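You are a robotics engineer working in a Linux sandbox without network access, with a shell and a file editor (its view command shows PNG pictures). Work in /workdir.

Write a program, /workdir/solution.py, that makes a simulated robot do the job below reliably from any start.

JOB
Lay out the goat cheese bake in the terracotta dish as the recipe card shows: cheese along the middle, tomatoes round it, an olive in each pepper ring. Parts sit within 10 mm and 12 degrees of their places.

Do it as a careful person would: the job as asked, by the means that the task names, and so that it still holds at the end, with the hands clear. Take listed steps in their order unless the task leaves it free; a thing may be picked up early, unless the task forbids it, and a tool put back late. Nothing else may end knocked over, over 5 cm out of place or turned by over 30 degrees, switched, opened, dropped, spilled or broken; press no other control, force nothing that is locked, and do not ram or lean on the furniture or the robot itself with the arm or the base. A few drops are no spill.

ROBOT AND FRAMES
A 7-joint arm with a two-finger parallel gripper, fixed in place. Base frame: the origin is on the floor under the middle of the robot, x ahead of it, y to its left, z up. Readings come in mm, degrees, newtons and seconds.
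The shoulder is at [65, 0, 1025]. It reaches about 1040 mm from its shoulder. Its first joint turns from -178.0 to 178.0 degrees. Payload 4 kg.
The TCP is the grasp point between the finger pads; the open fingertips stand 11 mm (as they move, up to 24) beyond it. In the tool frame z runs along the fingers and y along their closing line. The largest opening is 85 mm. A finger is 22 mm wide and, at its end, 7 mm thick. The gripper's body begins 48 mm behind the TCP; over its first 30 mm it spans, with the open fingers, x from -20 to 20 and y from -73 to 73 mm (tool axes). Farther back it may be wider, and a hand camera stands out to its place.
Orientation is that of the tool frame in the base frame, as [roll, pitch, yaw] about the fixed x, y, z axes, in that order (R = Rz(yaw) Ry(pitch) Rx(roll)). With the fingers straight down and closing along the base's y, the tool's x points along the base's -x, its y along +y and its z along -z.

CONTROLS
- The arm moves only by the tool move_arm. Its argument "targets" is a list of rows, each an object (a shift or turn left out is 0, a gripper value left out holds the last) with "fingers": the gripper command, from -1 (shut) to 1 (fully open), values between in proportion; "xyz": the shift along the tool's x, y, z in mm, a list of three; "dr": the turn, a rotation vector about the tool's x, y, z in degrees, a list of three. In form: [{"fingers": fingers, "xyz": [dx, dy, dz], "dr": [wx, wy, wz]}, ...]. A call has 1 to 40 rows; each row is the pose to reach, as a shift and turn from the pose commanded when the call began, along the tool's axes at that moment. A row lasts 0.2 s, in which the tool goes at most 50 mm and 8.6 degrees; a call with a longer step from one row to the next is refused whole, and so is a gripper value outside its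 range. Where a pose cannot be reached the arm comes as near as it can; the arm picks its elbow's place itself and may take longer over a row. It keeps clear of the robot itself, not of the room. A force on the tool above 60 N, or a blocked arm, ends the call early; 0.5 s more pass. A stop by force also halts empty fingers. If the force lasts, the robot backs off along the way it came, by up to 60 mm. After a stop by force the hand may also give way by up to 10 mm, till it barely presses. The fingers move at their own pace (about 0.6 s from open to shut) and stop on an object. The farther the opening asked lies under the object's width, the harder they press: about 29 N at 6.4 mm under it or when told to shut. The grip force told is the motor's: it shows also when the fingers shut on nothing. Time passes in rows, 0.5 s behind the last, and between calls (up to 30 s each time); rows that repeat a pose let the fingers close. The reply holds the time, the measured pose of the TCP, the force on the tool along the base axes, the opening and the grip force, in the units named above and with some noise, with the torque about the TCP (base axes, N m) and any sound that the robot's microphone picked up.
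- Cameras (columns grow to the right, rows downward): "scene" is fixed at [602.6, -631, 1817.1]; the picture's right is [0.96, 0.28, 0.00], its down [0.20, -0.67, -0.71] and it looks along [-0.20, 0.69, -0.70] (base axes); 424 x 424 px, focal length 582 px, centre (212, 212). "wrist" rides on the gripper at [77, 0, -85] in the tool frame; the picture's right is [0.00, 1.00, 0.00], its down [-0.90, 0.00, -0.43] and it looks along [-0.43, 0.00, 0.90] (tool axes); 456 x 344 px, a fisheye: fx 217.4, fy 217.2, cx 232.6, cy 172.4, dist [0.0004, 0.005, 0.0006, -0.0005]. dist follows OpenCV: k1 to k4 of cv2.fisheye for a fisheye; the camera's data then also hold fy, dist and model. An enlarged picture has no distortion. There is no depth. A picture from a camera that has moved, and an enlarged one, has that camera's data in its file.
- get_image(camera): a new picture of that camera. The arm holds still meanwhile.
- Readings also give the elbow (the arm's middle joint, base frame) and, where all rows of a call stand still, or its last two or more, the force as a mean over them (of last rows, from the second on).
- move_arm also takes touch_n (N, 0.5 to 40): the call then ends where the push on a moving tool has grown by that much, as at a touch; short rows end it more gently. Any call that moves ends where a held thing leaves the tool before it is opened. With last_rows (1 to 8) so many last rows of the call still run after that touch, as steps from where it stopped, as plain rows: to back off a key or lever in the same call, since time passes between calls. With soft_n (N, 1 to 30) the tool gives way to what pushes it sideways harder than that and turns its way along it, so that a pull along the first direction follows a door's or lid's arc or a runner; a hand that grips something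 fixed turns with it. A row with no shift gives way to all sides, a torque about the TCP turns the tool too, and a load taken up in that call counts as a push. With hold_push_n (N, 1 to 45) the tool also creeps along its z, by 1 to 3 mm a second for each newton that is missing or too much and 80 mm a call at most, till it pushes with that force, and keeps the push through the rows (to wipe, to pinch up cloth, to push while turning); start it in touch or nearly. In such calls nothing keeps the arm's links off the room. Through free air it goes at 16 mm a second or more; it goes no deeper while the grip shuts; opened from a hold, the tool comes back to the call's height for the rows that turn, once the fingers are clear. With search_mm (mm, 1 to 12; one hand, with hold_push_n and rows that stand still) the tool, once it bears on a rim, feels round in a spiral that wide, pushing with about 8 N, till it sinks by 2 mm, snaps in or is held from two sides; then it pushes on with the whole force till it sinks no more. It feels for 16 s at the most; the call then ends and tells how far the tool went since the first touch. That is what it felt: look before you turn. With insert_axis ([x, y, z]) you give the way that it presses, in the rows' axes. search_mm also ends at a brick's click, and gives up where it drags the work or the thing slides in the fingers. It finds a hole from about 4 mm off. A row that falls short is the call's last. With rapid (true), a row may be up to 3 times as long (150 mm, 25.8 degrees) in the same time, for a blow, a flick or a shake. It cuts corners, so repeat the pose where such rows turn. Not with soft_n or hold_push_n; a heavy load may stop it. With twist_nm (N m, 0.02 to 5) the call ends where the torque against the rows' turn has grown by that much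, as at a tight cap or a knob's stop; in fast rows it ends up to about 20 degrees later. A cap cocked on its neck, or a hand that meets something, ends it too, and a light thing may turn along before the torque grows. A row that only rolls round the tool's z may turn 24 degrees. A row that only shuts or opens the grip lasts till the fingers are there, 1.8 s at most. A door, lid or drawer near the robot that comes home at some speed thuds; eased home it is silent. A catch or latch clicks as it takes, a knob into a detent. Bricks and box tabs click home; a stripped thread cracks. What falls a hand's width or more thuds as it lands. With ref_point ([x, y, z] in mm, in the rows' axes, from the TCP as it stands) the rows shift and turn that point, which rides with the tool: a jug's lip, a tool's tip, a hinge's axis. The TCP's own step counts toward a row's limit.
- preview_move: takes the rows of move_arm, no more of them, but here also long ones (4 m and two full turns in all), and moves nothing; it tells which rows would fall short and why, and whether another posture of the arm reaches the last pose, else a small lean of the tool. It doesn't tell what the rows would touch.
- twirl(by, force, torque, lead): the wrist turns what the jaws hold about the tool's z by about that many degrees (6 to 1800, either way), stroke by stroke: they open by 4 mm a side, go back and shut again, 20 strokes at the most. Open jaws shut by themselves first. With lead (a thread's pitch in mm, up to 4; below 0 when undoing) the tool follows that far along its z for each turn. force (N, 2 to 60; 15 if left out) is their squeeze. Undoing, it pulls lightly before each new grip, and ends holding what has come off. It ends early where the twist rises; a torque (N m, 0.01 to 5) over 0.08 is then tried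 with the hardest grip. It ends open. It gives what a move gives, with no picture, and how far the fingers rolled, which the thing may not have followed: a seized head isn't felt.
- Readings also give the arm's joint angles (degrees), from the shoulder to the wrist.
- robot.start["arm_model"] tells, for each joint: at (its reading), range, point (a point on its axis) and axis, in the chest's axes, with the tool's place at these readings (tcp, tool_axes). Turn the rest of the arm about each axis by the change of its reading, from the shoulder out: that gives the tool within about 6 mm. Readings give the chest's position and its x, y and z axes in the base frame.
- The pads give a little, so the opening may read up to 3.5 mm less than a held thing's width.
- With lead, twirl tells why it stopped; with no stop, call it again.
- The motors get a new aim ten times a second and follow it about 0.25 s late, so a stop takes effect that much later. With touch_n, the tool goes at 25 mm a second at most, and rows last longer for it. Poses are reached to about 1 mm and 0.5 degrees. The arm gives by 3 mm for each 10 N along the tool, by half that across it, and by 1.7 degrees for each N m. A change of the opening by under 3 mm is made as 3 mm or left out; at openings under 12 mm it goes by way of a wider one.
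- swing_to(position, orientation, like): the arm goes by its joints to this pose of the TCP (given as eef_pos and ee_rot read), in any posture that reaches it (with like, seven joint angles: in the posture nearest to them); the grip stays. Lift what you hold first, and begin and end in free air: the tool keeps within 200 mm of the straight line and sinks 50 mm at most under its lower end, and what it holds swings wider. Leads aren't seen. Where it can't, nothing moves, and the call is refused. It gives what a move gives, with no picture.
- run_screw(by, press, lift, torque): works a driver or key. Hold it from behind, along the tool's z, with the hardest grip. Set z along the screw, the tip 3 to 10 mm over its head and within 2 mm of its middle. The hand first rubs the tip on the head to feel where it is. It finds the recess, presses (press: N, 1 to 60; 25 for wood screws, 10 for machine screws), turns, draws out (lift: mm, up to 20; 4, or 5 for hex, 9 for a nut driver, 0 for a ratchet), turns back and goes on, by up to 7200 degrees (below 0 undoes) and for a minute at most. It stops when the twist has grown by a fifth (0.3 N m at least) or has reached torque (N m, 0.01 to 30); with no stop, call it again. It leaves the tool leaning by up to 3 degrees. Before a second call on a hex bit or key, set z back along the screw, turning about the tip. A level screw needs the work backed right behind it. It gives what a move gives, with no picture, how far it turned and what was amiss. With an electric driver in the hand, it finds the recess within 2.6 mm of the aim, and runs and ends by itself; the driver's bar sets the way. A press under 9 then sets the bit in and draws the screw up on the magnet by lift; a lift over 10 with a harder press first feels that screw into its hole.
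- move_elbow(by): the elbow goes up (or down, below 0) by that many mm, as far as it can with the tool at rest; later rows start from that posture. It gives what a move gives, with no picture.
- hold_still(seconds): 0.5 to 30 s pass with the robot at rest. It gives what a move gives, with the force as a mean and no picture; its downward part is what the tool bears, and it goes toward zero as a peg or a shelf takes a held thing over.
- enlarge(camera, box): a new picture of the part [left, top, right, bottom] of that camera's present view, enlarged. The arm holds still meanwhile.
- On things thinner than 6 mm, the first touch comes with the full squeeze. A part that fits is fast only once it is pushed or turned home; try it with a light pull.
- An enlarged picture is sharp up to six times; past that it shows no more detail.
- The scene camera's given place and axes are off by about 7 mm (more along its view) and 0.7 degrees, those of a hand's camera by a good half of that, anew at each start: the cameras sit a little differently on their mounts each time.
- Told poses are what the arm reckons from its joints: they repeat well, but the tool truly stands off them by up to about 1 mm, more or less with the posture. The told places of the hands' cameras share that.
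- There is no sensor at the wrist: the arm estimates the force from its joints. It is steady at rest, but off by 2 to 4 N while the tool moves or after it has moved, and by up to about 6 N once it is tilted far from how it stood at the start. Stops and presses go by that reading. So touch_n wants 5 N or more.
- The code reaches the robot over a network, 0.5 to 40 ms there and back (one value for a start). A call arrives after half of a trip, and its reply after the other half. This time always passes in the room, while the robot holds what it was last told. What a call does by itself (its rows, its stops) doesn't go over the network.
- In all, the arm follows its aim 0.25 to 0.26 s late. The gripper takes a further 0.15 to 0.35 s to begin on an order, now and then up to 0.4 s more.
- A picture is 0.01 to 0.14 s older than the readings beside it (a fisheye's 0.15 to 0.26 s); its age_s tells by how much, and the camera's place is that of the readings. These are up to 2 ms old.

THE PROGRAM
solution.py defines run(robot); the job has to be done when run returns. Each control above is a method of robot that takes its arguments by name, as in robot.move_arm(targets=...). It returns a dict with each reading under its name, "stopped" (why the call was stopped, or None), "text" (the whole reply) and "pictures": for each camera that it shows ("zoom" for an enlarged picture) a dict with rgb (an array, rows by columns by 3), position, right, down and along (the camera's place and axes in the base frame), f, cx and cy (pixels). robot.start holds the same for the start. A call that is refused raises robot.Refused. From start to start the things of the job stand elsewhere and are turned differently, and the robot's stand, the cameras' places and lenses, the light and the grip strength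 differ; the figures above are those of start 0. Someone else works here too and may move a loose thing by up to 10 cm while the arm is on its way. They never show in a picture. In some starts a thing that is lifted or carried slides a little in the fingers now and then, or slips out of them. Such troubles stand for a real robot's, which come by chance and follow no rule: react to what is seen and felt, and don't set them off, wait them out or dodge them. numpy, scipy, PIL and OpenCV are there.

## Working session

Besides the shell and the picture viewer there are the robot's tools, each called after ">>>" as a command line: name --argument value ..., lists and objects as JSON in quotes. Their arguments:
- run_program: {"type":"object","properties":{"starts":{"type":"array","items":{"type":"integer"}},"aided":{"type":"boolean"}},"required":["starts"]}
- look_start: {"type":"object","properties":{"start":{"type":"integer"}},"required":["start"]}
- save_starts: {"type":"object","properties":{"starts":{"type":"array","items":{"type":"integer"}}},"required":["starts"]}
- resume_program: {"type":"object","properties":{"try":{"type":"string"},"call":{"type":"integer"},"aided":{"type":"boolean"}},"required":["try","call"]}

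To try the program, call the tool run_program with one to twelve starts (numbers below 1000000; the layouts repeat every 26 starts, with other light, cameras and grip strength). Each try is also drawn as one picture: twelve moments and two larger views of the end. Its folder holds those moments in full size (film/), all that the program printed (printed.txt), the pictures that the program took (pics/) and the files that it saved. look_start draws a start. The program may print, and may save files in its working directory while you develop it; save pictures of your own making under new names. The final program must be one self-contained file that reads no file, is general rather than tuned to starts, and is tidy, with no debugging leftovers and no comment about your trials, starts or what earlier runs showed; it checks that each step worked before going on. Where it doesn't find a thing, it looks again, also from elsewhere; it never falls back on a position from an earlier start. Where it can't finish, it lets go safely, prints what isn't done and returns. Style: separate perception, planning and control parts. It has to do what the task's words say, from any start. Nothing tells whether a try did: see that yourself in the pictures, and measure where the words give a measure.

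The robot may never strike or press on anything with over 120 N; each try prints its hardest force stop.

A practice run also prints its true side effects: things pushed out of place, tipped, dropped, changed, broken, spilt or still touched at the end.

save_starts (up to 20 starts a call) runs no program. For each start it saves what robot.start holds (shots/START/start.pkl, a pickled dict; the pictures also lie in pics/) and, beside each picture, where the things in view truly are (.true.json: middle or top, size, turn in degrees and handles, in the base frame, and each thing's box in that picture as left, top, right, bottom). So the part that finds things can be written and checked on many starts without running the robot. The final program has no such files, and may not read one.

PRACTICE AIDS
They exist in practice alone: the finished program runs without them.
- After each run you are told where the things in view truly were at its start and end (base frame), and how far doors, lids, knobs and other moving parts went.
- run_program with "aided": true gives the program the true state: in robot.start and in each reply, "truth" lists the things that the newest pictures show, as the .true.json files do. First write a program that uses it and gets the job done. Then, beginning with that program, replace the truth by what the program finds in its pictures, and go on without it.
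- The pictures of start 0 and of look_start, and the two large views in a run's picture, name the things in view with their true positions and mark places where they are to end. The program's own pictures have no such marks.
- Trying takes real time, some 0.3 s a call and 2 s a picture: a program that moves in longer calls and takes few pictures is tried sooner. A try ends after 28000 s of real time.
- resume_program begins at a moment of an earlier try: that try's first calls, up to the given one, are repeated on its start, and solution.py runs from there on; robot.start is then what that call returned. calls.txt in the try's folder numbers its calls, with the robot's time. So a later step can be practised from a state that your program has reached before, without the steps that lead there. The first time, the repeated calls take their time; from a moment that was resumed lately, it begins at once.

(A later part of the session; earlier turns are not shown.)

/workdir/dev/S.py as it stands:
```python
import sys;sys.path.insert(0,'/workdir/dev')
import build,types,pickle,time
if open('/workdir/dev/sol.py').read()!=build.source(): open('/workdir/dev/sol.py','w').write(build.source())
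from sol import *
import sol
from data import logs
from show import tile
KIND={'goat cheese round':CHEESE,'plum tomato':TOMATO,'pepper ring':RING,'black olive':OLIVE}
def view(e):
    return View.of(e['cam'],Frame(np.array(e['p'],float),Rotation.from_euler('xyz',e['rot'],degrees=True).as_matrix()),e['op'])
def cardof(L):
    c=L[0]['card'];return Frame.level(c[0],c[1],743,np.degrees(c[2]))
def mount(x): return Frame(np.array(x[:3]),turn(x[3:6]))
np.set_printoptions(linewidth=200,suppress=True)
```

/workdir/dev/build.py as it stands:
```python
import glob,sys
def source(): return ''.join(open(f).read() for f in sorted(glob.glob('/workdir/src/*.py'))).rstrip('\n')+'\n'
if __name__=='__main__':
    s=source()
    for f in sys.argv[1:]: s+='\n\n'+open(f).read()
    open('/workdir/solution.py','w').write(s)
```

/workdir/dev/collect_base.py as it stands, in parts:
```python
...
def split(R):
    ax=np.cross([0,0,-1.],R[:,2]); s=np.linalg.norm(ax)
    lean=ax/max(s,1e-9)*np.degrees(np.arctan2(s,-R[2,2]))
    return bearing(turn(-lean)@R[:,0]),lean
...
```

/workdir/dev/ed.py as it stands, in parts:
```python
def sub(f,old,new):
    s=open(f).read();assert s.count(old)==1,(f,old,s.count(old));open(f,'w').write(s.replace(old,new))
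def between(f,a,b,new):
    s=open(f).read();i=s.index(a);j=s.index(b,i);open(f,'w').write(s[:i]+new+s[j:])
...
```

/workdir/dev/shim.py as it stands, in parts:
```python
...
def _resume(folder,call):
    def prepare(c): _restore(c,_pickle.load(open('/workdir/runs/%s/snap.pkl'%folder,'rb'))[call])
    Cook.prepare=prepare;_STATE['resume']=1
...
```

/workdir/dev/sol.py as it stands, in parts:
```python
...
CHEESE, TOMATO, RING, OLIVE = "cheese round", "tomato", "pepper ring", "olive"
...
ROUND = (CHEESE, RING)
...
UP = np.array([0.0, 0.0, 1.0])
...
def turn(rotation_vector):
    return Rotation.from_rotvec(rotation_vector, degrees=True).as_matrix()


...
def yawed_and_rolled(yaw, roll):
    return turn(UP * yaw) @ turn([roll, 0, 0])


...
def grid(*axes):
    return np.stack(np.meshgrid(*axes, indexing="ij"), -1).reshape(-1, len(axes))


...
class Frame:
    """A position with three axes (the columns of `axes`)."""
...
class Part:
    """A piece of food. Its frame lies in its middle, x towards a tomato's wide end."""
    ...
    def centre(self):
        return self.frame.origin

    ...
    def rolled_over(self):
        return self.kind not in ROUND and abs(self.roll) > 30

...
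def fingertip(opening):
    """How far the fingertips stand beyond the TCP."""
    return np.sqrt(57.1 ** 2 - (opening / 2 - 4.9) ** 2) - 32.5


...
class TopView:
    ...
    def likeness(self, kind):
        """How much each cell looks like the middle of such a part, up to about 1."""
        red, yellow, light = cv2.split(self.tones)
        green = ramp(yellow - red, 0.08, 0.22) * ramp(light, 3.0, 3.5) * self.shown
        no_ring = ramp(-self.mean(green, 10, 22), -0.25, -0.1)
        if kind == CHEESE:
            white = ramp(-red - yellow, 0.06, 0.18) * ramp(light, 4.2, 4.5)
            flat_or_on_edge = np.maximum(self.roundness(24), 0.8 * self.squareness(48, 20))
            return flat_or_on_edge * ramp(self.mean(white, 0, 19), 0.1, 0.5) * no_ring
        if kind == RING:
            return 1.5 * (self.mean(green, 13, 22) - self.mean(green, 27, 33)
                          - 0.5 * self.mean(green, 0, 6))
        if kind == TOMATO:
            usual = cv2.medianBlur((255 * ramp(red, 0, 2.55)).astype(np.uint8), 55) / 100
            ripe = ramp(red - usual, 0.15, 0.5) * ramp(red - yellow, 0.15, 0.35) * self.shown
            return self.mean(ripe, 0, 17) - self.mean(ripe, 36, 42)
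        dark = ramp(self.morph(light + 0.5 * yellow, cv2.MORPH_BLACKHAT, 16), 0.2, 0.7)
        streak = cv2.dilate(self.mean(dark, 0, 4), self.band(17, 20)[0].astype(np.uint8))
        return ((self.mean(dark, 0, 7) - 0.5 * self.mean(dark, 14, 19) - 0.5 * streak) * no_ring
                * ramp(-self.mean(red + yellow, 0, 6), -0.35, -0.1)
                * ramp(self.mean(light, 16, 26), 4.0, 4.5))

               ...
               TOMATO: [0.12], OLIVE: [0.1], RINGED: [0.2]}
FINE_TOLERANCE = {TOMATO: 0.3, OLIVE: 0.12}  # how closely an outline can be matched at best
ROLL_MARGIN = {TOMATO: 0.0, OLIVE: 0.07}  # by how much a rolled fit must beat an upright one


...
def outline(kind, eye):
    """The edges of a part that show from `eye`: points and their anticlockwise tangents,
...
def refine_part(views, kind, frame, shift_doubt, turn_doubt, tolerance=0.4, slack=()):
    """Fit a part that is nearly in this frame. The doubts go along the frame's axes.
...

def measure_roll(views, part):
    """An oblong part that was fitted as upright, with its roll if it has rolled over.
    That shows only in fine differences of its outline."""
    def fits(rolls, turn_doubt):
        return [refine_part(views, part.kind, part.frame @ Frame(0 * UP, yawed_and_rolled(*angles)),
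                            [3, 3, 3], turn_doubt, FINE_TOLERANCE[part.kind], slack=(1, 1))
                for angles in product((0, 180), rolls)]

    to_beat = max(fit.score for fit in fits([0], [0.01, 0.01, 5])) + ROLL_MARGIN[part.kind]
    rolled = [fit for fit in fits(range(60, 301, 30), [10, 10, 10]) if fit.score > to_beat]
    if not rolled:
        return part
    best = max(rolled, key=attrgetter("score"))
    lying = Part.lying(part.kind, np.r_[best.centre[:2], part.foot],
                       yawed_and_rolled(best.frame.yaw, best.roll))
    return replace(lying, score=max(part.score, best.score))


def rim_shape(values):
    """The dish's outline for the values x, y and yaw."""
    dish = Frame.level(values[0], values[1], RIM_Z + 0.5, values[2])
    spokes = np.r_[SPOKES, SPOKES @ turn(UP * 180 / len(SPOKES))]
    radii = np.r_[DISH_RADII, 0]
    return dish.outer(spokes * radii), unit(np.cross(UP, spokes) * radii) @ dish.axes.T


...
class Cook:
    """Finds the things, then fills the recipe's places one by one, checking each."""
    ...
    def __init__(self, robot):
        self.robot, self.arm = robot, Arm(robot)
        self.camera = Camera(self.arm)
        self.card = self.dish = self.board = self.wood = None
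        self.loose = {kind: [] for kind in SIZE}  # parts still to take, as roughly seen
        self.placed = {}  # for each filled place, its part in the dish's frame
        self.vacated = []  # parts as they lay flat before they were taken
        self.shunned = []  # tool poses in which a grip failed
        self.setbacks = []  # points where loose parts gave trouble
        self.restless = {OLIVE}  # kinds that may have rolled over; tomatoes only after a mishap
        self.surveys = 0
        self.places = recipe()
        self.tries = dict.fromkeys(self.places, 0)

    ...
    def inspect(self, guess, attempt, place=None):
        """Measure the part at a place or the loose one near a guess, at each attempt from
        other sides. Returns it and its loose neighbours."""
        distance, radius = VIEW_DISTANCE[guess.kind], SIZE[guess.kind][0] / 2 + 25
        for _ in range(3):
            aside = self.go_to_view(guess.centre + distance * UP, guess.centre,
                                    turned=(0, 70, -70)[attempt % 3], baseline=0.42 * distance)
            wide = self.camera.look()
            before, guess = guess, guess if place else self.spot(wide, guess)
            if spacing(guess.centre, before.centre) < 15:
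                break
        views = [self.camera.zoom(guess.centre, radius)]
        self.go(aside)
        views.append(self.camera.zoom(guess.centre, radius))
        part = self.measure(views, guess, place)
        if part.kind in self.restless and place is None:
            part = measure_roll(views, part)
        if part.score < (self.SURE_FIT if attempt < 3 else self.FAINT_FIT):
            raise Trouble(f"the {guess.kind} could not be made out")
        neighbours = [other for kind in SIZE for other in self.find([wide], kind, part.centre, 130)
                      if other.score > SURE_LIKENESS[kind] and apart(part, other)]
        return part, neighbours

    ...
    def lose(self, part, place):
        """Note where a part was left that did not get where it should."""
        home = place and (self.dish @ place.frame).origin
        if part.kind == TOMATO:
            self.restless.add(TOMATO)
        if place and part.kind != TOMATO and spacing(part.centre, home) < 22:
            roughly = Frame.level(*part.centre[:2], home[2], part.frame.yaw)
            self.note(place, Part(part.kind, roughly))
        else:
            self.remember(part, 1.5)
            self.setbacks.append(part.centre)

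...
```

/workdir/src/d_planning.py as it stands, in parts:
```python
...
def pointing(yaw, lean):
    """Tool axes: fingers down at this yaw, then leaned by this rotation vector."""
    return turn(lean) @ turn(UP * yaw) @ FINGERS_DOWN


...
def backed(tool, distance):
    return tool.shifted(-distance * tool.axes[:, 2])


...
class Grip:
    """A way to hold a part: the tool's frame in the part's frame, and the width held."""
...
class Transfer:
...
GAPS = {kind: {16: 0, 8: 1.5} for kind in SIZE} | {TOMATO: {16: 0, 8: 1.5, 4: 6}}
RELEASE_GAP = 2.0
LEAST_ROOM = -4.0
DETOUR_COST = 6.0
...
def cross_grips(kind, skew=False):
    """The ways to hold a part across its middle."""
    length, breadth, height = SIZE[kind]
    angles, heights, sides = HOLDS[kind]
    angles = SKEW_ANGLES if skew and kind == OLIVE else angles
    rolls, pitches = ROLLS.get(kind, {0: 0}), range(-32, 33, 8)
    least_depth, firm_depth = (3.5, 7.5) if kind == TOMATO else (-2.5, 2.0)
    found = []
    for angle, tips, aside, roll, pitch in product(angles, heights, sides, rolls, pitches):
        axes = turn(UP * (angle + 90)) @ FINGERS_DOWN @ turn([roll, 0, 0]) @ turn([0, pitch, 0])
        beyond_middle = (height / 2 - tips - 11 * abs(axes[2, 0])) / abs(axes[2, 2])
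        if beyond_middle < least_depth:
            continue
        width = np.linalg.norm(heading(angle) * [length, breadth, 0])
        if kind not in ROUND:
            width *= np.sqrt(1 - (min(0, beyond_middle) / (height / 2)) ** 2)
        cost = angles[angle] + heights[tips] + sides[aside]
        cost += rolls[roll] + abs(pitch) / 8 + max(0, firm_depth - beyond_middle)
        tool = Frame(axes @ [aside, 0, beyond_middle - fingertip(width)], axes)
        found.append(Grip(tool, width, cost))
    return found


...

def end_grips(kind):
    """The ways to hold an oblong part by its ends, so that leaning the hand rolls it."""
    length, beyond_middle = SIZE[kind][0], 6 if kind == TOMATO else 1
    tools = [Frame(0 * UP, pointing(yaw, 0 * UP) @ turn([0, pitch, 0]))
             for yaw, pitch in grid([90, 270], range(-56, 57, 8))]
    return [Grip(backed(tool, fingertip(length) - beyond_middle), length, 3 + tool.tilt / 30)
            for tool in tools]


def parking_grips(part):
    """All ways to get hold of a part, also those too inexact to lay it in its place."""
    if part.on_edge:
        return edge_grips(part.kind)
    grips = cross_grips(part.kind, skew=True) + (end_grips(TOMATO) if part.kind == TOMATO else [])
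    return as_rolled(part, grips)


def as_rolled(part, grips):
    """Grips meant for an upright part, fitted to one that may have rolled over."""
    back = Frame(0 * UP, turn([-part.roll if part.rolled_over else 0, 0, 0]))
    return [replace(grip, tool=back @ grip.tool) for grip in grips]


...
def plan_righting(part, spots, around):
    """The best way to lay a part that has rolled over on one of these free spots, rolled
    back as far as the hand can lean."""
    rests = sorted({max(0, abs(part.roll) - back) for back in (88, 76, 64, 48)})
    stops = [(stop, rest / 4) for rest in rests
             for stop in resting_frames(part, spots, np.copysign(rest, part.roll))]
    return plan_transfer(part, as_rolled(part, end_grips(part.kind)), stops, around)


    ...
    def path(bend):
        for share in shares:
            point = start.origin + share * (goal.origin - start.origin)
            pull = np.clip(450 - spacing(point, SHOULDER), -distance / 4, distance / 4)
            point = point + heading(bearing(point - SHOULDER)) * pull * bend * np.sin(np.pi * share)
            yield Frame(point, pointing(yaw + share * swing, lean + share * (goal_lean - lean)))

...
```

```bash
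cd /workdir; cat dev/t_width.py; cat dev/t_k.py; ls /tmp/*.pkl /tmp/*.txt 2>/dev/null | head -30
```

```text
from S import *
import os
import re,glob
rows=[]
for f in sorted(glob.glob('/workdir/runs/0[46]*/trace.txt')):
    run=f.split('/')[-2]
    if not os.path.exists(f.replace('trace.txt','log.pkl')) or int(run[:3])<42: continue
    L=open(f).read().split('\n');LOG=pickle.load(open(f.replace('trace.txt','log.pkl'),'rb'));last=None;ks=[];R=[]
    for l in L:
        m=re.search(r'#\d+ pic (\d+) pick',l)
        if m: last=LOG[int(m.group(1))]
        m=re.match(r'\s*([\d.]+)\s+#(\d+) hold_still 0 +\[(.*?)\].*op ([\d.]+)/([\d.]+) g ([-\d.]+).*HELD \[(.*?)\] yaw (-?\d+) tilt (\d+)',l)
        if not m or last is None: continue
        op,aim,g=map(float,m.group(4,5,6));c=np.array(m.group(7).split(),float)
        if aim in(45.0,36.4,13.4) and g>3: ks.append(g/(op-aim))
        if aim!=31.9: continue
        axes=Rotation.from_euler('xyz',last['rot'],degrees=True).as_matrix();pos=np.array(m.group(3).split(','),float)
        t=min((t for t in last['truth'] if 'tomato' in t['name']),key=lambda t:spacing(t['centre'],pos))
        if t['tilt']>3: continue
        R.append((run,op,g,axes,pos,np.array(t['centre'],float),t['yaw'],c,int(m.group(9))));last=None
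    rows+=[r+(np.median(ks),) for r in R if ks]
pickle.dump(rows,open('/tmp/tw.pkl','wb'));print(len(rows))
import re,glob,sys,numpy as np,collections
D=collections.defaultdict(lambda:collections.defaultdict(list))
for f in sorted(glob.glob('/workdir/runs/0[34]*/trace.txt')):
    run=f.split('/')[-2];s=int(run.split('start')[1]);prev=None
    for l in open(f):
        m=re.match(r'\s*([\d.]+)\s+#(\d+) (move_arm|hold_still) (\d+) (T?).*op ([\d.]+)/([\d.]+) g ([-\d.]+)(.*)',l)
        if not m: continue
        t,n,k,r,T,op,aim,g,rest=m.groups();t,op,aim,g=map(float,(t,op,aim,g))
        if k=='hold_still' and g>3 and aim in (45.0,36.4,13.4,31.9,33.1): D[s][aim].append((op,g))
rows=[]
for s,d in D.items():
    def st(a):
        v=np.array(d[a]) if d[a] else np.zeros((1,2))
        return np.median(v[:,0]),np.median(v[:,1]),np.median(v[:,1]/(v[:,0]-a))
    rows.append((np.mean([st(a)[2] for a in (45.0,36.4,13.4) if d[a]] or [0]),s,'  '.join('%4.1f:%4.1f(%.1f)'%st(a) for a in (45.0,36.4,13.4,31.9,33.1))))
for r in sorted(rows): print('%.2f %3d %s'%r)
/tmp/a.txt
/tmp/b.txt
/tmp/c3_oli.pkl
/tmp/c3_tom.pkl
/tmp/cases_che.pkl
/tmp/cases_oli.pkl
/tmp/cases_pep.pkl
/tmp/cases_tom.pkl
/tmp/edge.txt
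/tmp/f11.txt
/tmp/f7.txt
/tmp/oliall.pkl
/tmp/plan_new.txt
/tmp/plan_old.txt
/tmp/right.txt
/tmp/shape2_o.pkl
/tmp/shape2_t.pkl
/tmp/shape_o.pkl
/tmp/shape_t.pkl
/tmp/spk.txt
/tmp/stand.pkl
/tmp/tom30.pkl
/tmp/tomall.pkl
/tmp/tw.pkl
```

```bash
cd /workdir; grep -H 'END worst' runs/04[2-9]_*/trace.txt runs/05*/trace.txt runs/06*/trace.txt | sed 's#runs/##; s#/trace.txt:##' | cut -c1-200; cat dev/ed.py
```

```text
042_start121480.1 END worst 5.8 6.0 : c2/0 c3/0 c5/0 t5/2 t3/0 t1/1 t1/0 t3/0 t2/1 p1/0 p6/0 p4/0 o2/4 o3/6 o4/4
042_start17 936.7 END worst 3.4 4.0 : c2/0 c1/0 c3/0 t2/0 t3/2 t1/0 t3/0 t2/2 t0/1 p0/0 p0/0 p1/0 o2/1 o2/3 o0/4r70
042_start191558.2 END worst 58.7 4.0 : c5/0 c1/0 c2/0 t3/0 t3/0 t2/0 t2/0 t2/0 t1/0 p1/0 p1/0 p3/0 o2/2 o1/4 o59/4
042_start21 888.4 END worst 3.3 5.0 : c3/0 c1/0 c2/0 t2/2 t3/0 t1/0 t3/0 t3/0 t1/0 p2/0 p1/0 p0/0 o3/5 o1/4 o2/4
042_start221911.0 END worst 56.4 4.0 : c6/0 c1/0 c6/0 t2/1 t4/0 t1/0 t3/2 t1/1 t2/0 p8/0 p1/0 p1/0 o5/4 o4/3 o56/3
042_start231004.4 END worst 3.6 5.0 : c4/0 c2/0 c2/0 t3/0 t3/0 t2/1 t3/0 t2/0 t2/0 p1/0 p1/0 p1/0 o1/3 o2/3 o3/5
043_start221259.2 END worst 6.0 3.0 : c6/0 c1/0 c5/0 t3/1 t4/0 t1/0 t3/2 t2/1 t2/0 p1/0 p1/0 p1/0 o1/3 o4/3 o4/1r149
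044_start191157.2 END worst 5.4 3.0 : c5/0 c0/0 c2/0 t3/0 t3/0 t2/0 t2/0 t2/0 t1/0 p1/0 p1/0 p3/0 o2/2 o1/3 o5/1r68
045_start35 673.1 END worst 4.1 5.0 : c2/0 c1/0 c3/0 t4/1 t2/1 t2/1 t4/4 t2/2 t1/0 p0/0 p1/0 p0/0 o2/5 o3/2 o2/2
045_start391061.9 END worst 6.3 4.0 : c4/0 c1/0 c4/0 t3/0 t4/0 t3/0 t3/0 t1/2 t1/1 p1/0 p1/0 p1/0 o2/2 o6/4 o5/4
045_start40 984.9 END worst 3.7 5.0 : c4/0 c1/0 c1/0 t2/2 t3/2 t1/1 t3/0 t2/0 t2/0 p1/0 p1/0 p1/0 o1/5 o2/0 o1/3
045_start41 859.8 END worst 4.9 6.0 : c5/0 c1/0 c4/0 t4/0 t3/0 t3/0 t1/2 t1/2 t1/1 p3/0 p2/0 p3/0 o5/4 o3/6 o3/4r54
045_start42 755.0 END worst 5.3 4.0 : c4/0 c1/0 c3/0 t3/0 t5/0 t3/1 t1/0 t2/2 t2/1 p0/0 p1/0 p1/0 o1/1 o1/1 o3/4
045_start43 701.8 END worst 3.5 4.0 : c3/0 c2/0 c3/0 t3/0 t3/0 t1/0 t2/2 t1/0 t2/0 p1/0 p1/0 p1/0 o0/2 o3/4 o2/1
045_start443298.2 END worst 59.3 87.0 : c4/0 c1/0 c15/87r87 t2/2 t3/0 t2/0 t2/0 t2/0 t1/1 p1/0 p1/0 p59/0 o2/3 o1/3 o26/2
045_start45 691.9 END worst 8.5 3.0 : c9/0 c3/0 c3/0 t1/0 t3/0 t1/0 t6/0 t2/0 t4/0 p3/0 p0/0 p2/0 o3/1 o3/1 o3/3
045_start46 805.9 END worst 4.4 5.0 : c1/0 c3/0 c4/0 t3/2 t3/2 t1/0 t1/0 t2/2 t1/1 p1/0 p1/0 p1/0 o2/4 o3/5r125 o1/2
045_start471004.7 END worst 4.7 5.0 : c1/0 c1/0 c0/0 t1/0 t2/0 t3/0 t1/2 t5/0 t3/1 p1/0 p1/0 p1/0 o4/5 o4/4 o4/4
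045_start481420.1 END worst 5.0 3.0 : c3/0 c1/0 c5/0 t4/2 t3/0 t2/0 t2/0 t1/0 t1/0 p1/0 p0/0 p0/0 o1/3 o1/2 o2/2
045_start49 692.5 END worst 4.2 4.0 : c3/0 c1/0 c2/0 t3/1 t4/2 t2/0 t2/2 t2/1 t1/2 p1/0 p2/0 p2/0 o3/4 o4/1 o1/4
046_start131042.8 END worst 4.6 2.0 : c3/0 c2/0 c2/0 t2/0 t3/0 t5/1 t2/2 t2/0 t4/0 p1/0 p2/0 p2/0 o4/2 o3/0 o3/2
046_start31132.1 END worst 3.9 180.0 : c3/180r180 c2/0 c4/0 t2/1 t1/2 t1/1 t1/0 t1/2 t4/0 p1/0 p1/0 p1/0 o2/1 o1/1 o1/4
046_start44 173.1 END worst 520.7 90.0 : c209/90r90 c182/90r90 c172/90r90 t178/80 t326/68 t252/84 t183/84 t331/64 t258/80 p521/0 p466/0 p409/27r27 o276/20 o227/20 o185/20
046_start8 186.4 END worst 368.6 85.5 : c248/0 c234/0 c235/0 t228/86 t369/62 t300/78 t210/62 t358/86 t285/78 p306/0 p260/0 p221/0 o313/81 o260/81 o210/81
047_start44 776.4 END worst 3.5 180.0 : c2/0 c1/180r180 c0/0 t1/2 t1/2 t1/0 t1/4 t1/2 t3/3r158 p1/0 p1/0 p1/0 o3/4 o2/0 o2/1
047_start45 671.9 END worst 4.4 4.0 : c2/0 c1/0 c3/0 t2/0 t1/0 t2/1 t2/2 t2/2 t4/0 p1/0 p1/0 p1/0 o1/0 o2/2 o4/4
047_start47 673.7 END worst 3.6 2.0 : c2/0 c2/0 c4/0 t3/0 t2/2 t1/2 t1/2 t0/0 t1/0 p2/0 p1/0 p1/0 o2/2 o4/1 o1/1
047_start48 758.2 END worst 3.7 6.0 : c3/0 c0/0 c1/0 t1/0 t0/0 t4/0 t2/0 t3/0 t2/1 p0/0 p0/0 p1/0 o1/1 o3/0 o3/6
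047_start502607.1 END worst 56.5 23.5 : c4/0 c2/0 c5/0 t1/1 t1/0 t1/1 t19/24 t2/0 t56/7 p3/0 p1/0 p2/0 o6/1 o1/1 o2/1
047_start51 659.7 END worst 5.3 2.5 : c3/0 c2/0 c4/0 t2/0 t1/0 t1/1 t1/2 t1/2 t4/0 p2/0 p1/0 p2/0 o3/0 o3/1 o5/1
047_start521245.2 END worst 3.0 10.0 : c0/0 c1/0 c1/0 t1/2 t1/2 t3/1 t2/2 t1/2 t3/10 p1/0 p0/0 p1/0 o1/2 o0/9 o1/2r125
047_start53 664.0 END worst 3.9 2.5 : c1/0 c0/0 c2/0 t3/0 t2/0 t2/0 t4/3 t2/1 t2/1 p1/0 p1/0 p1/0 o1/1 o2/0 o1/0
047_start54 884.0 END worst 3.4 2.0 : c3/0 c2/0 c3/0 t2/0 t2/0 t3/0 t2/2 t2/2 t2/1 p3/0 p2/0 p1/0 o3/1 o3/0 o1/2r104
047_start55 681.8 END worst 7.5 2.5 : c1/0 c1/0 c8/0 t1/1 t2/0 t2/0 t0/0 t2/3 t0/0 p0/0 p1/0 p0/0 o3/1 o3/0 o1/1
047_start56 711.2 END worst 4.6 2.0 : c4/0 c1/0 c2/0 t2/2 t3/2 t2/0 t1/2 t1/0 t1/1 p2/0 p2/0 p3/0 o5/2 o2/1 o2/1
047_start8 752.8 END worst 3.6 2.0 : c2/0 c1/0 c1/0 t3/0 t1/0 t1/2 t2/2 t1/0 t4/1r166 p1/0 p1/0 p1/0 o2/0 o1/0 o1/2
052_start0 177.5 END worst 322.1 79.5 : c273/0 c283/0 c305/0 t194/24 t304/72 t240/56 t267/56 t249/80 t292/63 p322/0 p317/0 p305/0 o307/7r24 o253/7r24 o202/7r24
052_start17 483.8 END worst 358.5 84.5 : c208/0 c181/0 c171/0 t211/84 t358/62 t284/79 t207/62 t353/84 t278/79 p284/0 p237/0 p197/0 o349/37r82 o291/37r82 o234/37r82
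060_start11 702.2 END worst 337.3 85.0 : c318/18r18 c264/18r18 c213/18r18 t201/68 t251/72r45 t275/85 t214/78 t276/40r45 t287/85 p194/0 p181/0 p187/0 o337/64 o282/64 o230/64
060_start31620.5 END worst 372.0 85.0 : c255/0 c224/0 c205/0 t213/68 t356/80 t281/84 t224/78r155 t372/68r155 t298/85r155 p290/21r21 p233/21r21 p179/21r21 o360/81 o303/81 o248/81
061_start151124.2 END worst 6.0 12.0 : c2/0 c1/0 c3/0 t1/0 t2/0 t4/0 t2/0 t3/0 t1/0 p1/0 p1/0 p2/0 o1/5 o2/5 o6/12r123
061_start21261.7 END worst 3.5 5.0 : c3/0 c2/0 c2/0 t3/1 t1/0 t4/1 t0/2 t2/1 t2/1 p2/0 p1/0 p1/0 o2/5r41 o1/2r54 o3/2
061_start26 837.4 END worst 4.0 3.0 : c4/0 c1/0 c2/0 t1/2 t1/2 t2/1 t2/2 t2/2 t3/0 p3/0 p2/0 p1/0 o4/3 o2/0 o1/2
061_start7 743.0 END worst 4.1 2.0 : c4/0 c1/0 c1/0 t1/1 t3/0 t3/1 t1/2 t1/1 t3/0 p1/0 p2/0 p1/0 o2/1 o1/2 o1/2
def sub(f,old,new):
    s=open(f).read();assert s.count(old)==1,(f,old,s.count(old));open(f,'w').write(s.replace(old,new))
def between(f,a,b,new):
    s=open(f).read();i=s.index(a);j=s.index(b,i);open(f,'w').write(s[:i]+new+s[j:])
H,R,F,P,C,J=['/workdir/src/%s.py'%n for n in ('a_head','b_perception','c_fitting','d_planning','e_control','f_job')];S='/workdir/dev/shim.py'
```

```bash
cd /workdir; cp -r src dev/src_v7roll; cd dev; cat > /tmp/e1.py <<'E'
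import sys; sys.path.insert(0,'/workdir/dev')
from ed import *
sub(H,"return self.kind not in ROUND and abs(self.roll) > 30","return self.kind == TOMATO and abs(self.roll) > 30")
sub(F,'''FINE_TOLERANCE = {TOMATO: 0.3, OLIVE: 0.12}  # how closely an outline can be matched at best
ROLL_MARGIN = {TOMATO: 0.0, OLIVE: 0.07}  # by how much a rolled fit must beat an upright one
''','')
between(F,'def measure_roll','def rim_shape','''def measure_roll(views, tomato):
    """A tomato that was fitted as upright, with its roll if it has rolled over.
    That shows only in fine differences of its outline."""
    def best_fit(rolls, turn_doubt):
        frames = [tomato.frame @ Frame(0 * UP, yawed_and_rolled(yaw, roll))
                  for yaw, roll in product((0, 180), rolls)]
        return max((refine_part(views, TOMATO, frame, [3, 3, 3], turn_doubt, 0.3, slack=(1, 1))
                    for frame in frames), key=attrgetter("score"))

    rolled = best_fit(range(60, 301, 30), [10, 10, 10])
    if rolled.score <= best_fit([0], [0.01, 0.01, 5]).score:
        return tomato
    lying = Part.lying(TOMATO, np.r_[rolled.centre[:2], tomato.foot],
                       yawed_and_rolled(rolled.frame.yaw, rolled.roll))
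    return replace(lying, score=max(tomato.score, rolled.score))


''')
between(P,'def end_grips','def parking_grips','''def end_grips():
    """The ways to hold a tomato by its ends, so that leaning the hand rolls it."""
    tools = [Frame(0 * UP, pointing(yaw, 0 * UP) @ turn([0, pitch, 0]))
             for yaw, pitch in grid([90, 270], range(-56, 57, 8))]
    return [Grip(backed(tool, fingertip(END_TO_END) - 6), END_TO_END, 3 + tool.tilt / 30)
            for tool in tools]


''')
sub(P,"(end_grips(TOMATO) if part.kind == TOMATO else [])","(end_grips() if part.kind == TOMATO else [])")
sub(P,"as_rolled(part, end_grips(part.kind))","as_rolled(part, end_grips())")
sub(P,"lay a part that has rolled over on one of these free spots, rolled\n    back as far","lay a tomato that has rolled over on one of these free spots, rolled\n    back as far")
sub(P,'''RELEASE_GAP = 2.0
''','''# A tomato is lopsided: how much wider it is between the pads, by the closing line's slope.
TOMATO_BULGE = {-20: 0.7, -10: 0.7, 0: 0.0, 10: -2.0, 20: -2.0}
END_TO_END = 63.5
RELEASE_GAP = 2.0
''')
sub(P,'''        cost = angles[angle] + heights[tips] + sides[aside]
''','''        if kind == TOMATO:
            width += TOMATO_BULGE[roll * np.sign(axes[1, 1] * axes[2, 1] * roll)]
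        cost = angles[angle] + heights[tips] + sides[aside]
''')
sub(J,'''        self.restless = {OLIVE}  # kinds that may have rolled over; tomatoes only after a mishap
''','''        self.tomato_lost = False  # one that has slipped out may have rolled over
''')
sub(J,"if part.kind in self.restless and place is None:","if part.kind == TOMATO and self.tomato_lost and place is None:")
sub(J,'''        if part.kind == TOMATO:
            self.restless.add(TOMATO)
''','''        self.tomato_lost |= part.kind == TOMATO
''')
E
python3 /tmp/e1.py; cd ..; python3 dev/build.py; cat > /tmp/t.py <<'E'
import sys; sys.path.insert(0,'/workdir/dev')
from S import *
seen=set()
for g in cross_grips(TOMATO):
    y=g.tool.axes[:,1]*np.sign(g.tool.axes[1,1]); s=round(np.degrees(np.arcsin(y[2])))
    seen.add((s,round(g.width,1),int(np.sign(g.tool.axes[1,1]))))
print(sorted(seen))
E
python3 /tmp/t.py; cat dev/S.py; sed -n '/^def cross_grips/,/return found/p' src/d_planning.py
```

```text
[(-20, np.float64(39.2), -1), (-20, np.float64(39.2), 1), (-10, np.float64(39.2), -1), (-10, np.float64(39.2), 1), (0, np.float64(38.5), -1), (0, np.float64(38.5), 1), (10, np.float64(36.5), -1), (10, np.float64(36.5), 1), (20, np.float64(36.5), -1), (20, np.float64(36.5), 1)]
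import sys;sys.path.insert(0,'/workdir/dev')
import build,types,pickle,time
if open('/workdir/dev/sol.py').read()!=build.source(): open('/workdir/dev/sol.py','w').write(build.source())
from sol import *
import sol
from data import logs
from show import tile
KIND={'goat cheese round':CHEESE,'plum tomato':TOMATO,'pepper ring':RING,'black olive':OLIVE}
def view(e):
    return View.of(e['cam'],Frame(np.array(e['p'],float),Rotation.from_euler('xyz',e['rot'],degrees=True).as_matrix()),e['op'])
def cardof(L):
    c=L[0]['card'];return Frame.level(c[0],c[1],743,np.degrees(c[2]))
def mount(x): return Frame(np.array(x[:3]),turn(x[3:6]))
np.set_printoptions(linewidth=200,suppress=True)
def cross_grips(kind, skew=False):
    """The ways to hold a part across its middle."""
    length, breadth, height = SIZE[kind]
    angles, heights, sides = HOLDS[kind]
    angles = SKEW_ANGLES if skew and kind == OLIVE else angles
    rolls, pitches = ROLLS.get(kind, {0: 0}), range(-32, 33, 8)
    least_depth, firm_depth = (3.5, 7.5) if kind == TOMATO else (-2.5, 2.0)
    found = []
    for angle, tips, aside, roll, pitch in product(angles, heights, sides, rolls, pitches):
        axes = turn(UP * (angle + 90)) @ FINGERS_DOWN @ turn([roll, 0, 0]) @ turn([0, pitch, 0])
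        beyond_middle = (height / 2 - tips - 11 * abs(axes[2, 0])) / abs(axes[2, 2])
        if beyond_middle < least_depth:
            continue
        width = np.linalg.norm(heading(angle) * [length, breadth, 0])
        if kind not in ROUND:
            width *= np.sqrt(1 - (min(0, beyond_middle) / (height / 2)) ** 2)
        if kind == TOMATO:
            width += TOMATO_BULGE[roll * np.sign(axes[1, 1] * axes[2, 1] * roll)]
        cost = angles[angle] + heights[tips] + sides[aside]
        cost += rolls[roll] + abs(pitch) / 8 + max(0, firm_depth - beyond_middle)
        tool = Frame(axes @ [aside, 0, beyond_middle - fingertip(width)], axes)
        found.append(Grip(tool, width, cost))
    return found
```

```bash
cd /workdir/dev; cat > /tmp/e2.py <<'E'
import sys; sys.path.insert(0,'/workdir/dev')
from ed import *
sub(P,'''# A tomato is lopsided: how much wider it is between the pads, by the closing line's slope.
TOMATO_BULGE = {-20: 0.7, -10: 0.7, 0: 0.0, 10: -2.0, 20: -2.0}
END_TO_END = 63.5
''','''END_TO_END = 63.5  # the width of a tomato that is held by its ends
''')
sub(P,'''        if kind == TOMATO:
            width += TOMATO_BULGE[roll * np.sign(axes[1, 1] * axes[2, 1] * roll)]
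''','''        if kind == TOMATO:  # it is lopsided: narrower where the closing line rises to its left
            width += np.interp(axes[2, 1] / axes[1, 1], [-0.17, 0, 0.17], [0.7, 0, -2.0])
''')
E
python3 /tmp/e2.py; cd ..; python3 /tmp/t.py
python3 - <<'E'
import re,glob,collections
C=collections.Counter();bad=[]
for f in sorted(glob.glob('/workdir/runs/0[46]*/trace.txt')):
    run=f.split('/')[-2]
    if int(run[:3])<45 or run[:3]=='060': continue
    L=open(f).read().split('\n')
    for i,l in enumerate(L):
        m=re.search(r'recheck_part tomato.*sc ([\d.]+) .*dyaw (-?\d+) truetilt (\d+)',l)
        if m and 'pick' in L[i-1] and int(m.group(3))<5:
            ok=abs(int(m.group(2)))<90;C[run[:3],ok]+=1
            if not ok: bad.append((run,l[:120]))
print(C);print(*bad,sep='\n')
E
```

```text
[(-20, np.float64(39.2), -1), (-20, np.float64(39.2), 1), (-10, np.float64(39.2), -1), (-10, np.float64(39.2), 1), (0, np.float64(38.5), -1), (0, np.float64(38.5), 1), (10, np.float64(36.5), -1), (10, np.float64(36.5), 1), (20, np.float64(36.5), -1), (20, np.float64(36.5), 1)]
Counter({('045', True): 84, ('047', True): 73, ('061', True): 28, ('046', True): 12, ('047', False): 2})
('047_start52', ' 533.0 recheck_part tomato [ 89.1 639.9 760.5] yaw -152 tilt 0 sc 0.51 | err [-3.9  1.9  0.5] dyaw 170 truetilt 4')
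('047_start52', ' 851.8 recheck_part tomato [ 89.5 641.3 760.5] yaw -152 tilt 0 sc 0.48 | err [-3.5  1.3  0.5] dyaw 171 truetilt 4')
```

```bash
cd /workdir; for r in 047_start44 047_start8 047_start50; do echo == $r; grep -E 'FILL tomato|TROUBLE' runs/$r/trace.txt | head -14 | cut -c1-120; done
```

```text
== 047_start44
 106.9 TROUBLE stopped on the way: stopped in row 5: the held thing left the tool; the commanded pose is now the measure
 187.8 ==== FILL tomato at (-74, 51) in the dish after call 122
 230.6 ==== FILL tomato at (74, 51) in the dish after call 148
 273.6 ==== FILL tomato at (0, 61) in the dish after call 174
 312.7 ==== FILL tomato at (-74, -51) in the dish after call 199
 355.2 ==== FILL tomato at (74, -51) in the dish after call 225
 396.4 ==== FILL tomato at (0, -61) in the dish after call 250
 421.1 TROUBLE stopped on the way: stopped in row 7: the held thing left the tool; the commanded pose is now the measure
 425.2 ==== FILL tomato at (0, -61) in the dish after call 272
 430.0 TROUBLE no tomato lies where one was seen
 463.8 ==== FILL tomato at (0, -61) in the dish after call 287
 530.7 TROUBLE stopped on the way: stopped in row 14: the held thing left the tool; the commanded pose is now the measur
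== 047_start8
 159.5 ==== FILL tomato at (-74, 51) in the dish after call 100
 202.6 ==== FILL tomato at (74, 51) in the dish after call 126
 247.5 ==== FILL tomato at (0, 61) in the dish after call 153
 290.2 ==== FILL tomato at (-74, -51) in the dish after call 179
 337.1 ==== FILL tomato at (74, -51) in the dish after call 207
 359.6 TROUBLE the fingers did not get hold of the tomato
 365.8 ==== FILL tomato at (74, -51) in the dish after call 228
 371.1 TROUBLE no tomato lies where one was seen
 404.0 ==== FILL tomato at (74, -51) in the dish after call 243
 448.1 ==== FILL tomato at (0, -61) in the dish after call 269
 471.6 TROUBLE the tomato slipped out
 476.9 ==== FILL tomato at (0, -61) in the dish after call 290
== 047_start50
 163.2 ==== FILL tomato at (-74, 51) in the dish after call 104
 201.7 ==== FILL tomato at (74, 51) in the dish after call 129
 238.9 ==== FILL tomato at (0, 61) in the dish after call 154
 273.8 ==== FILL tomato at (-74, -51) in the dish after call 179
 301.4 TROUBLE stopped on the way: stopped in row 15: the held thing left the tool; the commanded pose is now the measur
 304.9 ==== FILL tomato at (-74, -51) in the dish after call 201
 316.1 TROUBLE the tomato at (-74, -51) in the dish is not there
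 350.1 ==== FILL tomato at (-74, -51) in the dish after call 224
 380.8 TROUBLE the fingers did not get hold of the tomato
 386.1 ==== FILL tomato at (-74, -51) in the dish after call 242
 420.9 TROUBLE the fingers did not get hold of the tomato
 454.6 ==== FILL tomato at (-74, -51) in the dish after call 268
 485.2 TROUBLE the fingers did not get hold of the tomato
 490.2 ==== FILL tomato at (-74, -51) in the dish after call 286
```

```bash
cd /workdir; cat > dev/r.py <<'E'
_resume('047_start8',290)
_p0=Cook.prepare
def _p1(c): _p0(c);c.tomato_lost=True
Cook.prepare=_p1
E
python3 dev/build.py dev/shim.py dev/r.py
```

```text
(no output)
```

>>> resume_program --try "047_start8" --call 290 --aided true

```text
start 8: the program ran to its end; ended at 1592 s after 660 calls; force stops 0; side effects: none; picture: runs/067_start8/film.png
truly, at the start (base frame, mm): terracotta dish middle [360.0, 432.0, 762.0], turned -56.0 degrees; plum tomato middle [-19.0, 614.0, 760.0], turned 40.0 degrees; plum tomato middle [35.0, 543.0, 760.0], turned 47.0 degrees; plum tomato middle [48.0, 666.0, 760.0], turned 44.0 degrees; plum tomato middle [103.0, 594.0, 760.0], turned 31.0 degrees; plum tomato middle [116.0, 717.0, 760.0], turned 33.0 degrees; plum tomato middle [170.0, 646.0, 760.0], turned 46.0 degrees; goat cheese round middle [178.0, 280.0, 750.0], turned -154.0 degrees; pepper ring middle [314.0, 178.0, 745.0], turned -59.0 degrees; black olive middle [591.0, 318.0, 748.0], turned 25.0 degrees; goat cheese round middle [500.0, -62.0, 750.0], turned 121.0 degrees; pepper ring middle [491.0, 182.0, 757.0], turned 90.0 degrees; black olive middle [552.0, 39.0, 760.0], turned 61.0 degrees; goat cheese round middle [646.0, 278.0, 750.0], turned 104.0 degrees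; pepper ring middle [392.0, 47.0, 745.0], turned 126.0 degrees; black olive middle [508.0, 109.0, 760.0], turned -69.0 degrees
truly, at the end (base frame, mm): terracotta dish middle [359.0, 432.0, 762.0], turned -56.0 degrees; plum tomato middle [357.0, 342.0, 768.0], turned -40.0 degrees; plum tomato middle [442.0, 400.0, 768.0], turned -73.0 degrees; plum tomato middle [275.0, 463.0, 768.0], turned -74.0 degrees; plum tomato middle [358.0, 520.0, 768.0], turned -40.0 degrees; plum tomato middle [409.0, 467.0, 768.0], turned -54.0 degrees; plum tomato middle [306.0, 396.0, 767.0], turned -57.0 degrees; goat cheese round middle [358.0, 432.0, 761.0], turned -134.0 degrees; pepper ring middle [359.0, 432.0, 776.0], turned -10.0 degrees; black olive middle [392.0, 383.0, 780.0], turned 127.0 degrees; goat cheese round middle [392.0, 383.0, 761.0], turned -159.0 degrees; pepper ring middle [392.0, 383.0, 776.0], turned 125.0 degrees; black olive middle [357.0, 431.0, 780.0], turned 125.0 degrees; goat cheese round middle [325.0, 480.0, 761.0], turned 139.0 degrees; pepper ring middle [325.0, 481.0, 776.0], turned 171.0 degrees; black olive middle [326.0, 481.0, 780.0], turned 122.0 degrees
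Trying again: the fingers did not get hold of the tomato.
Trying again: the fingers did not get hold of the tomato.
Trying again: the fingers did not get hold of the tomato.
Trying again: the fingers did not get hold of the tomato.
Trying again: no tomato lies where one was seen.
Trying again: the tomato at (0, -61) in the dish is not there.
Trying again: the fingers did not get hold of the tomato.
Trying again: no tomato lies where one was seen.
Trying again: the fingers did not get hold of the tomato.
Trying again: no tomato lies where one was seen.
Trying again: the tomato at (0, -61) in the dish is not there.
Trying again: no tomato lies where one was seen.
Trying again: no tomato lies where one was seen.
Trying again: no tomato lies where one was seen.
Trying again: no tomato lies where one was seen.
Trying again: the tomato at (0, -61) in the dish is not there.
Trying again: the tomato at (0, -61) in the dish is not there.
The bake is laid out.
```

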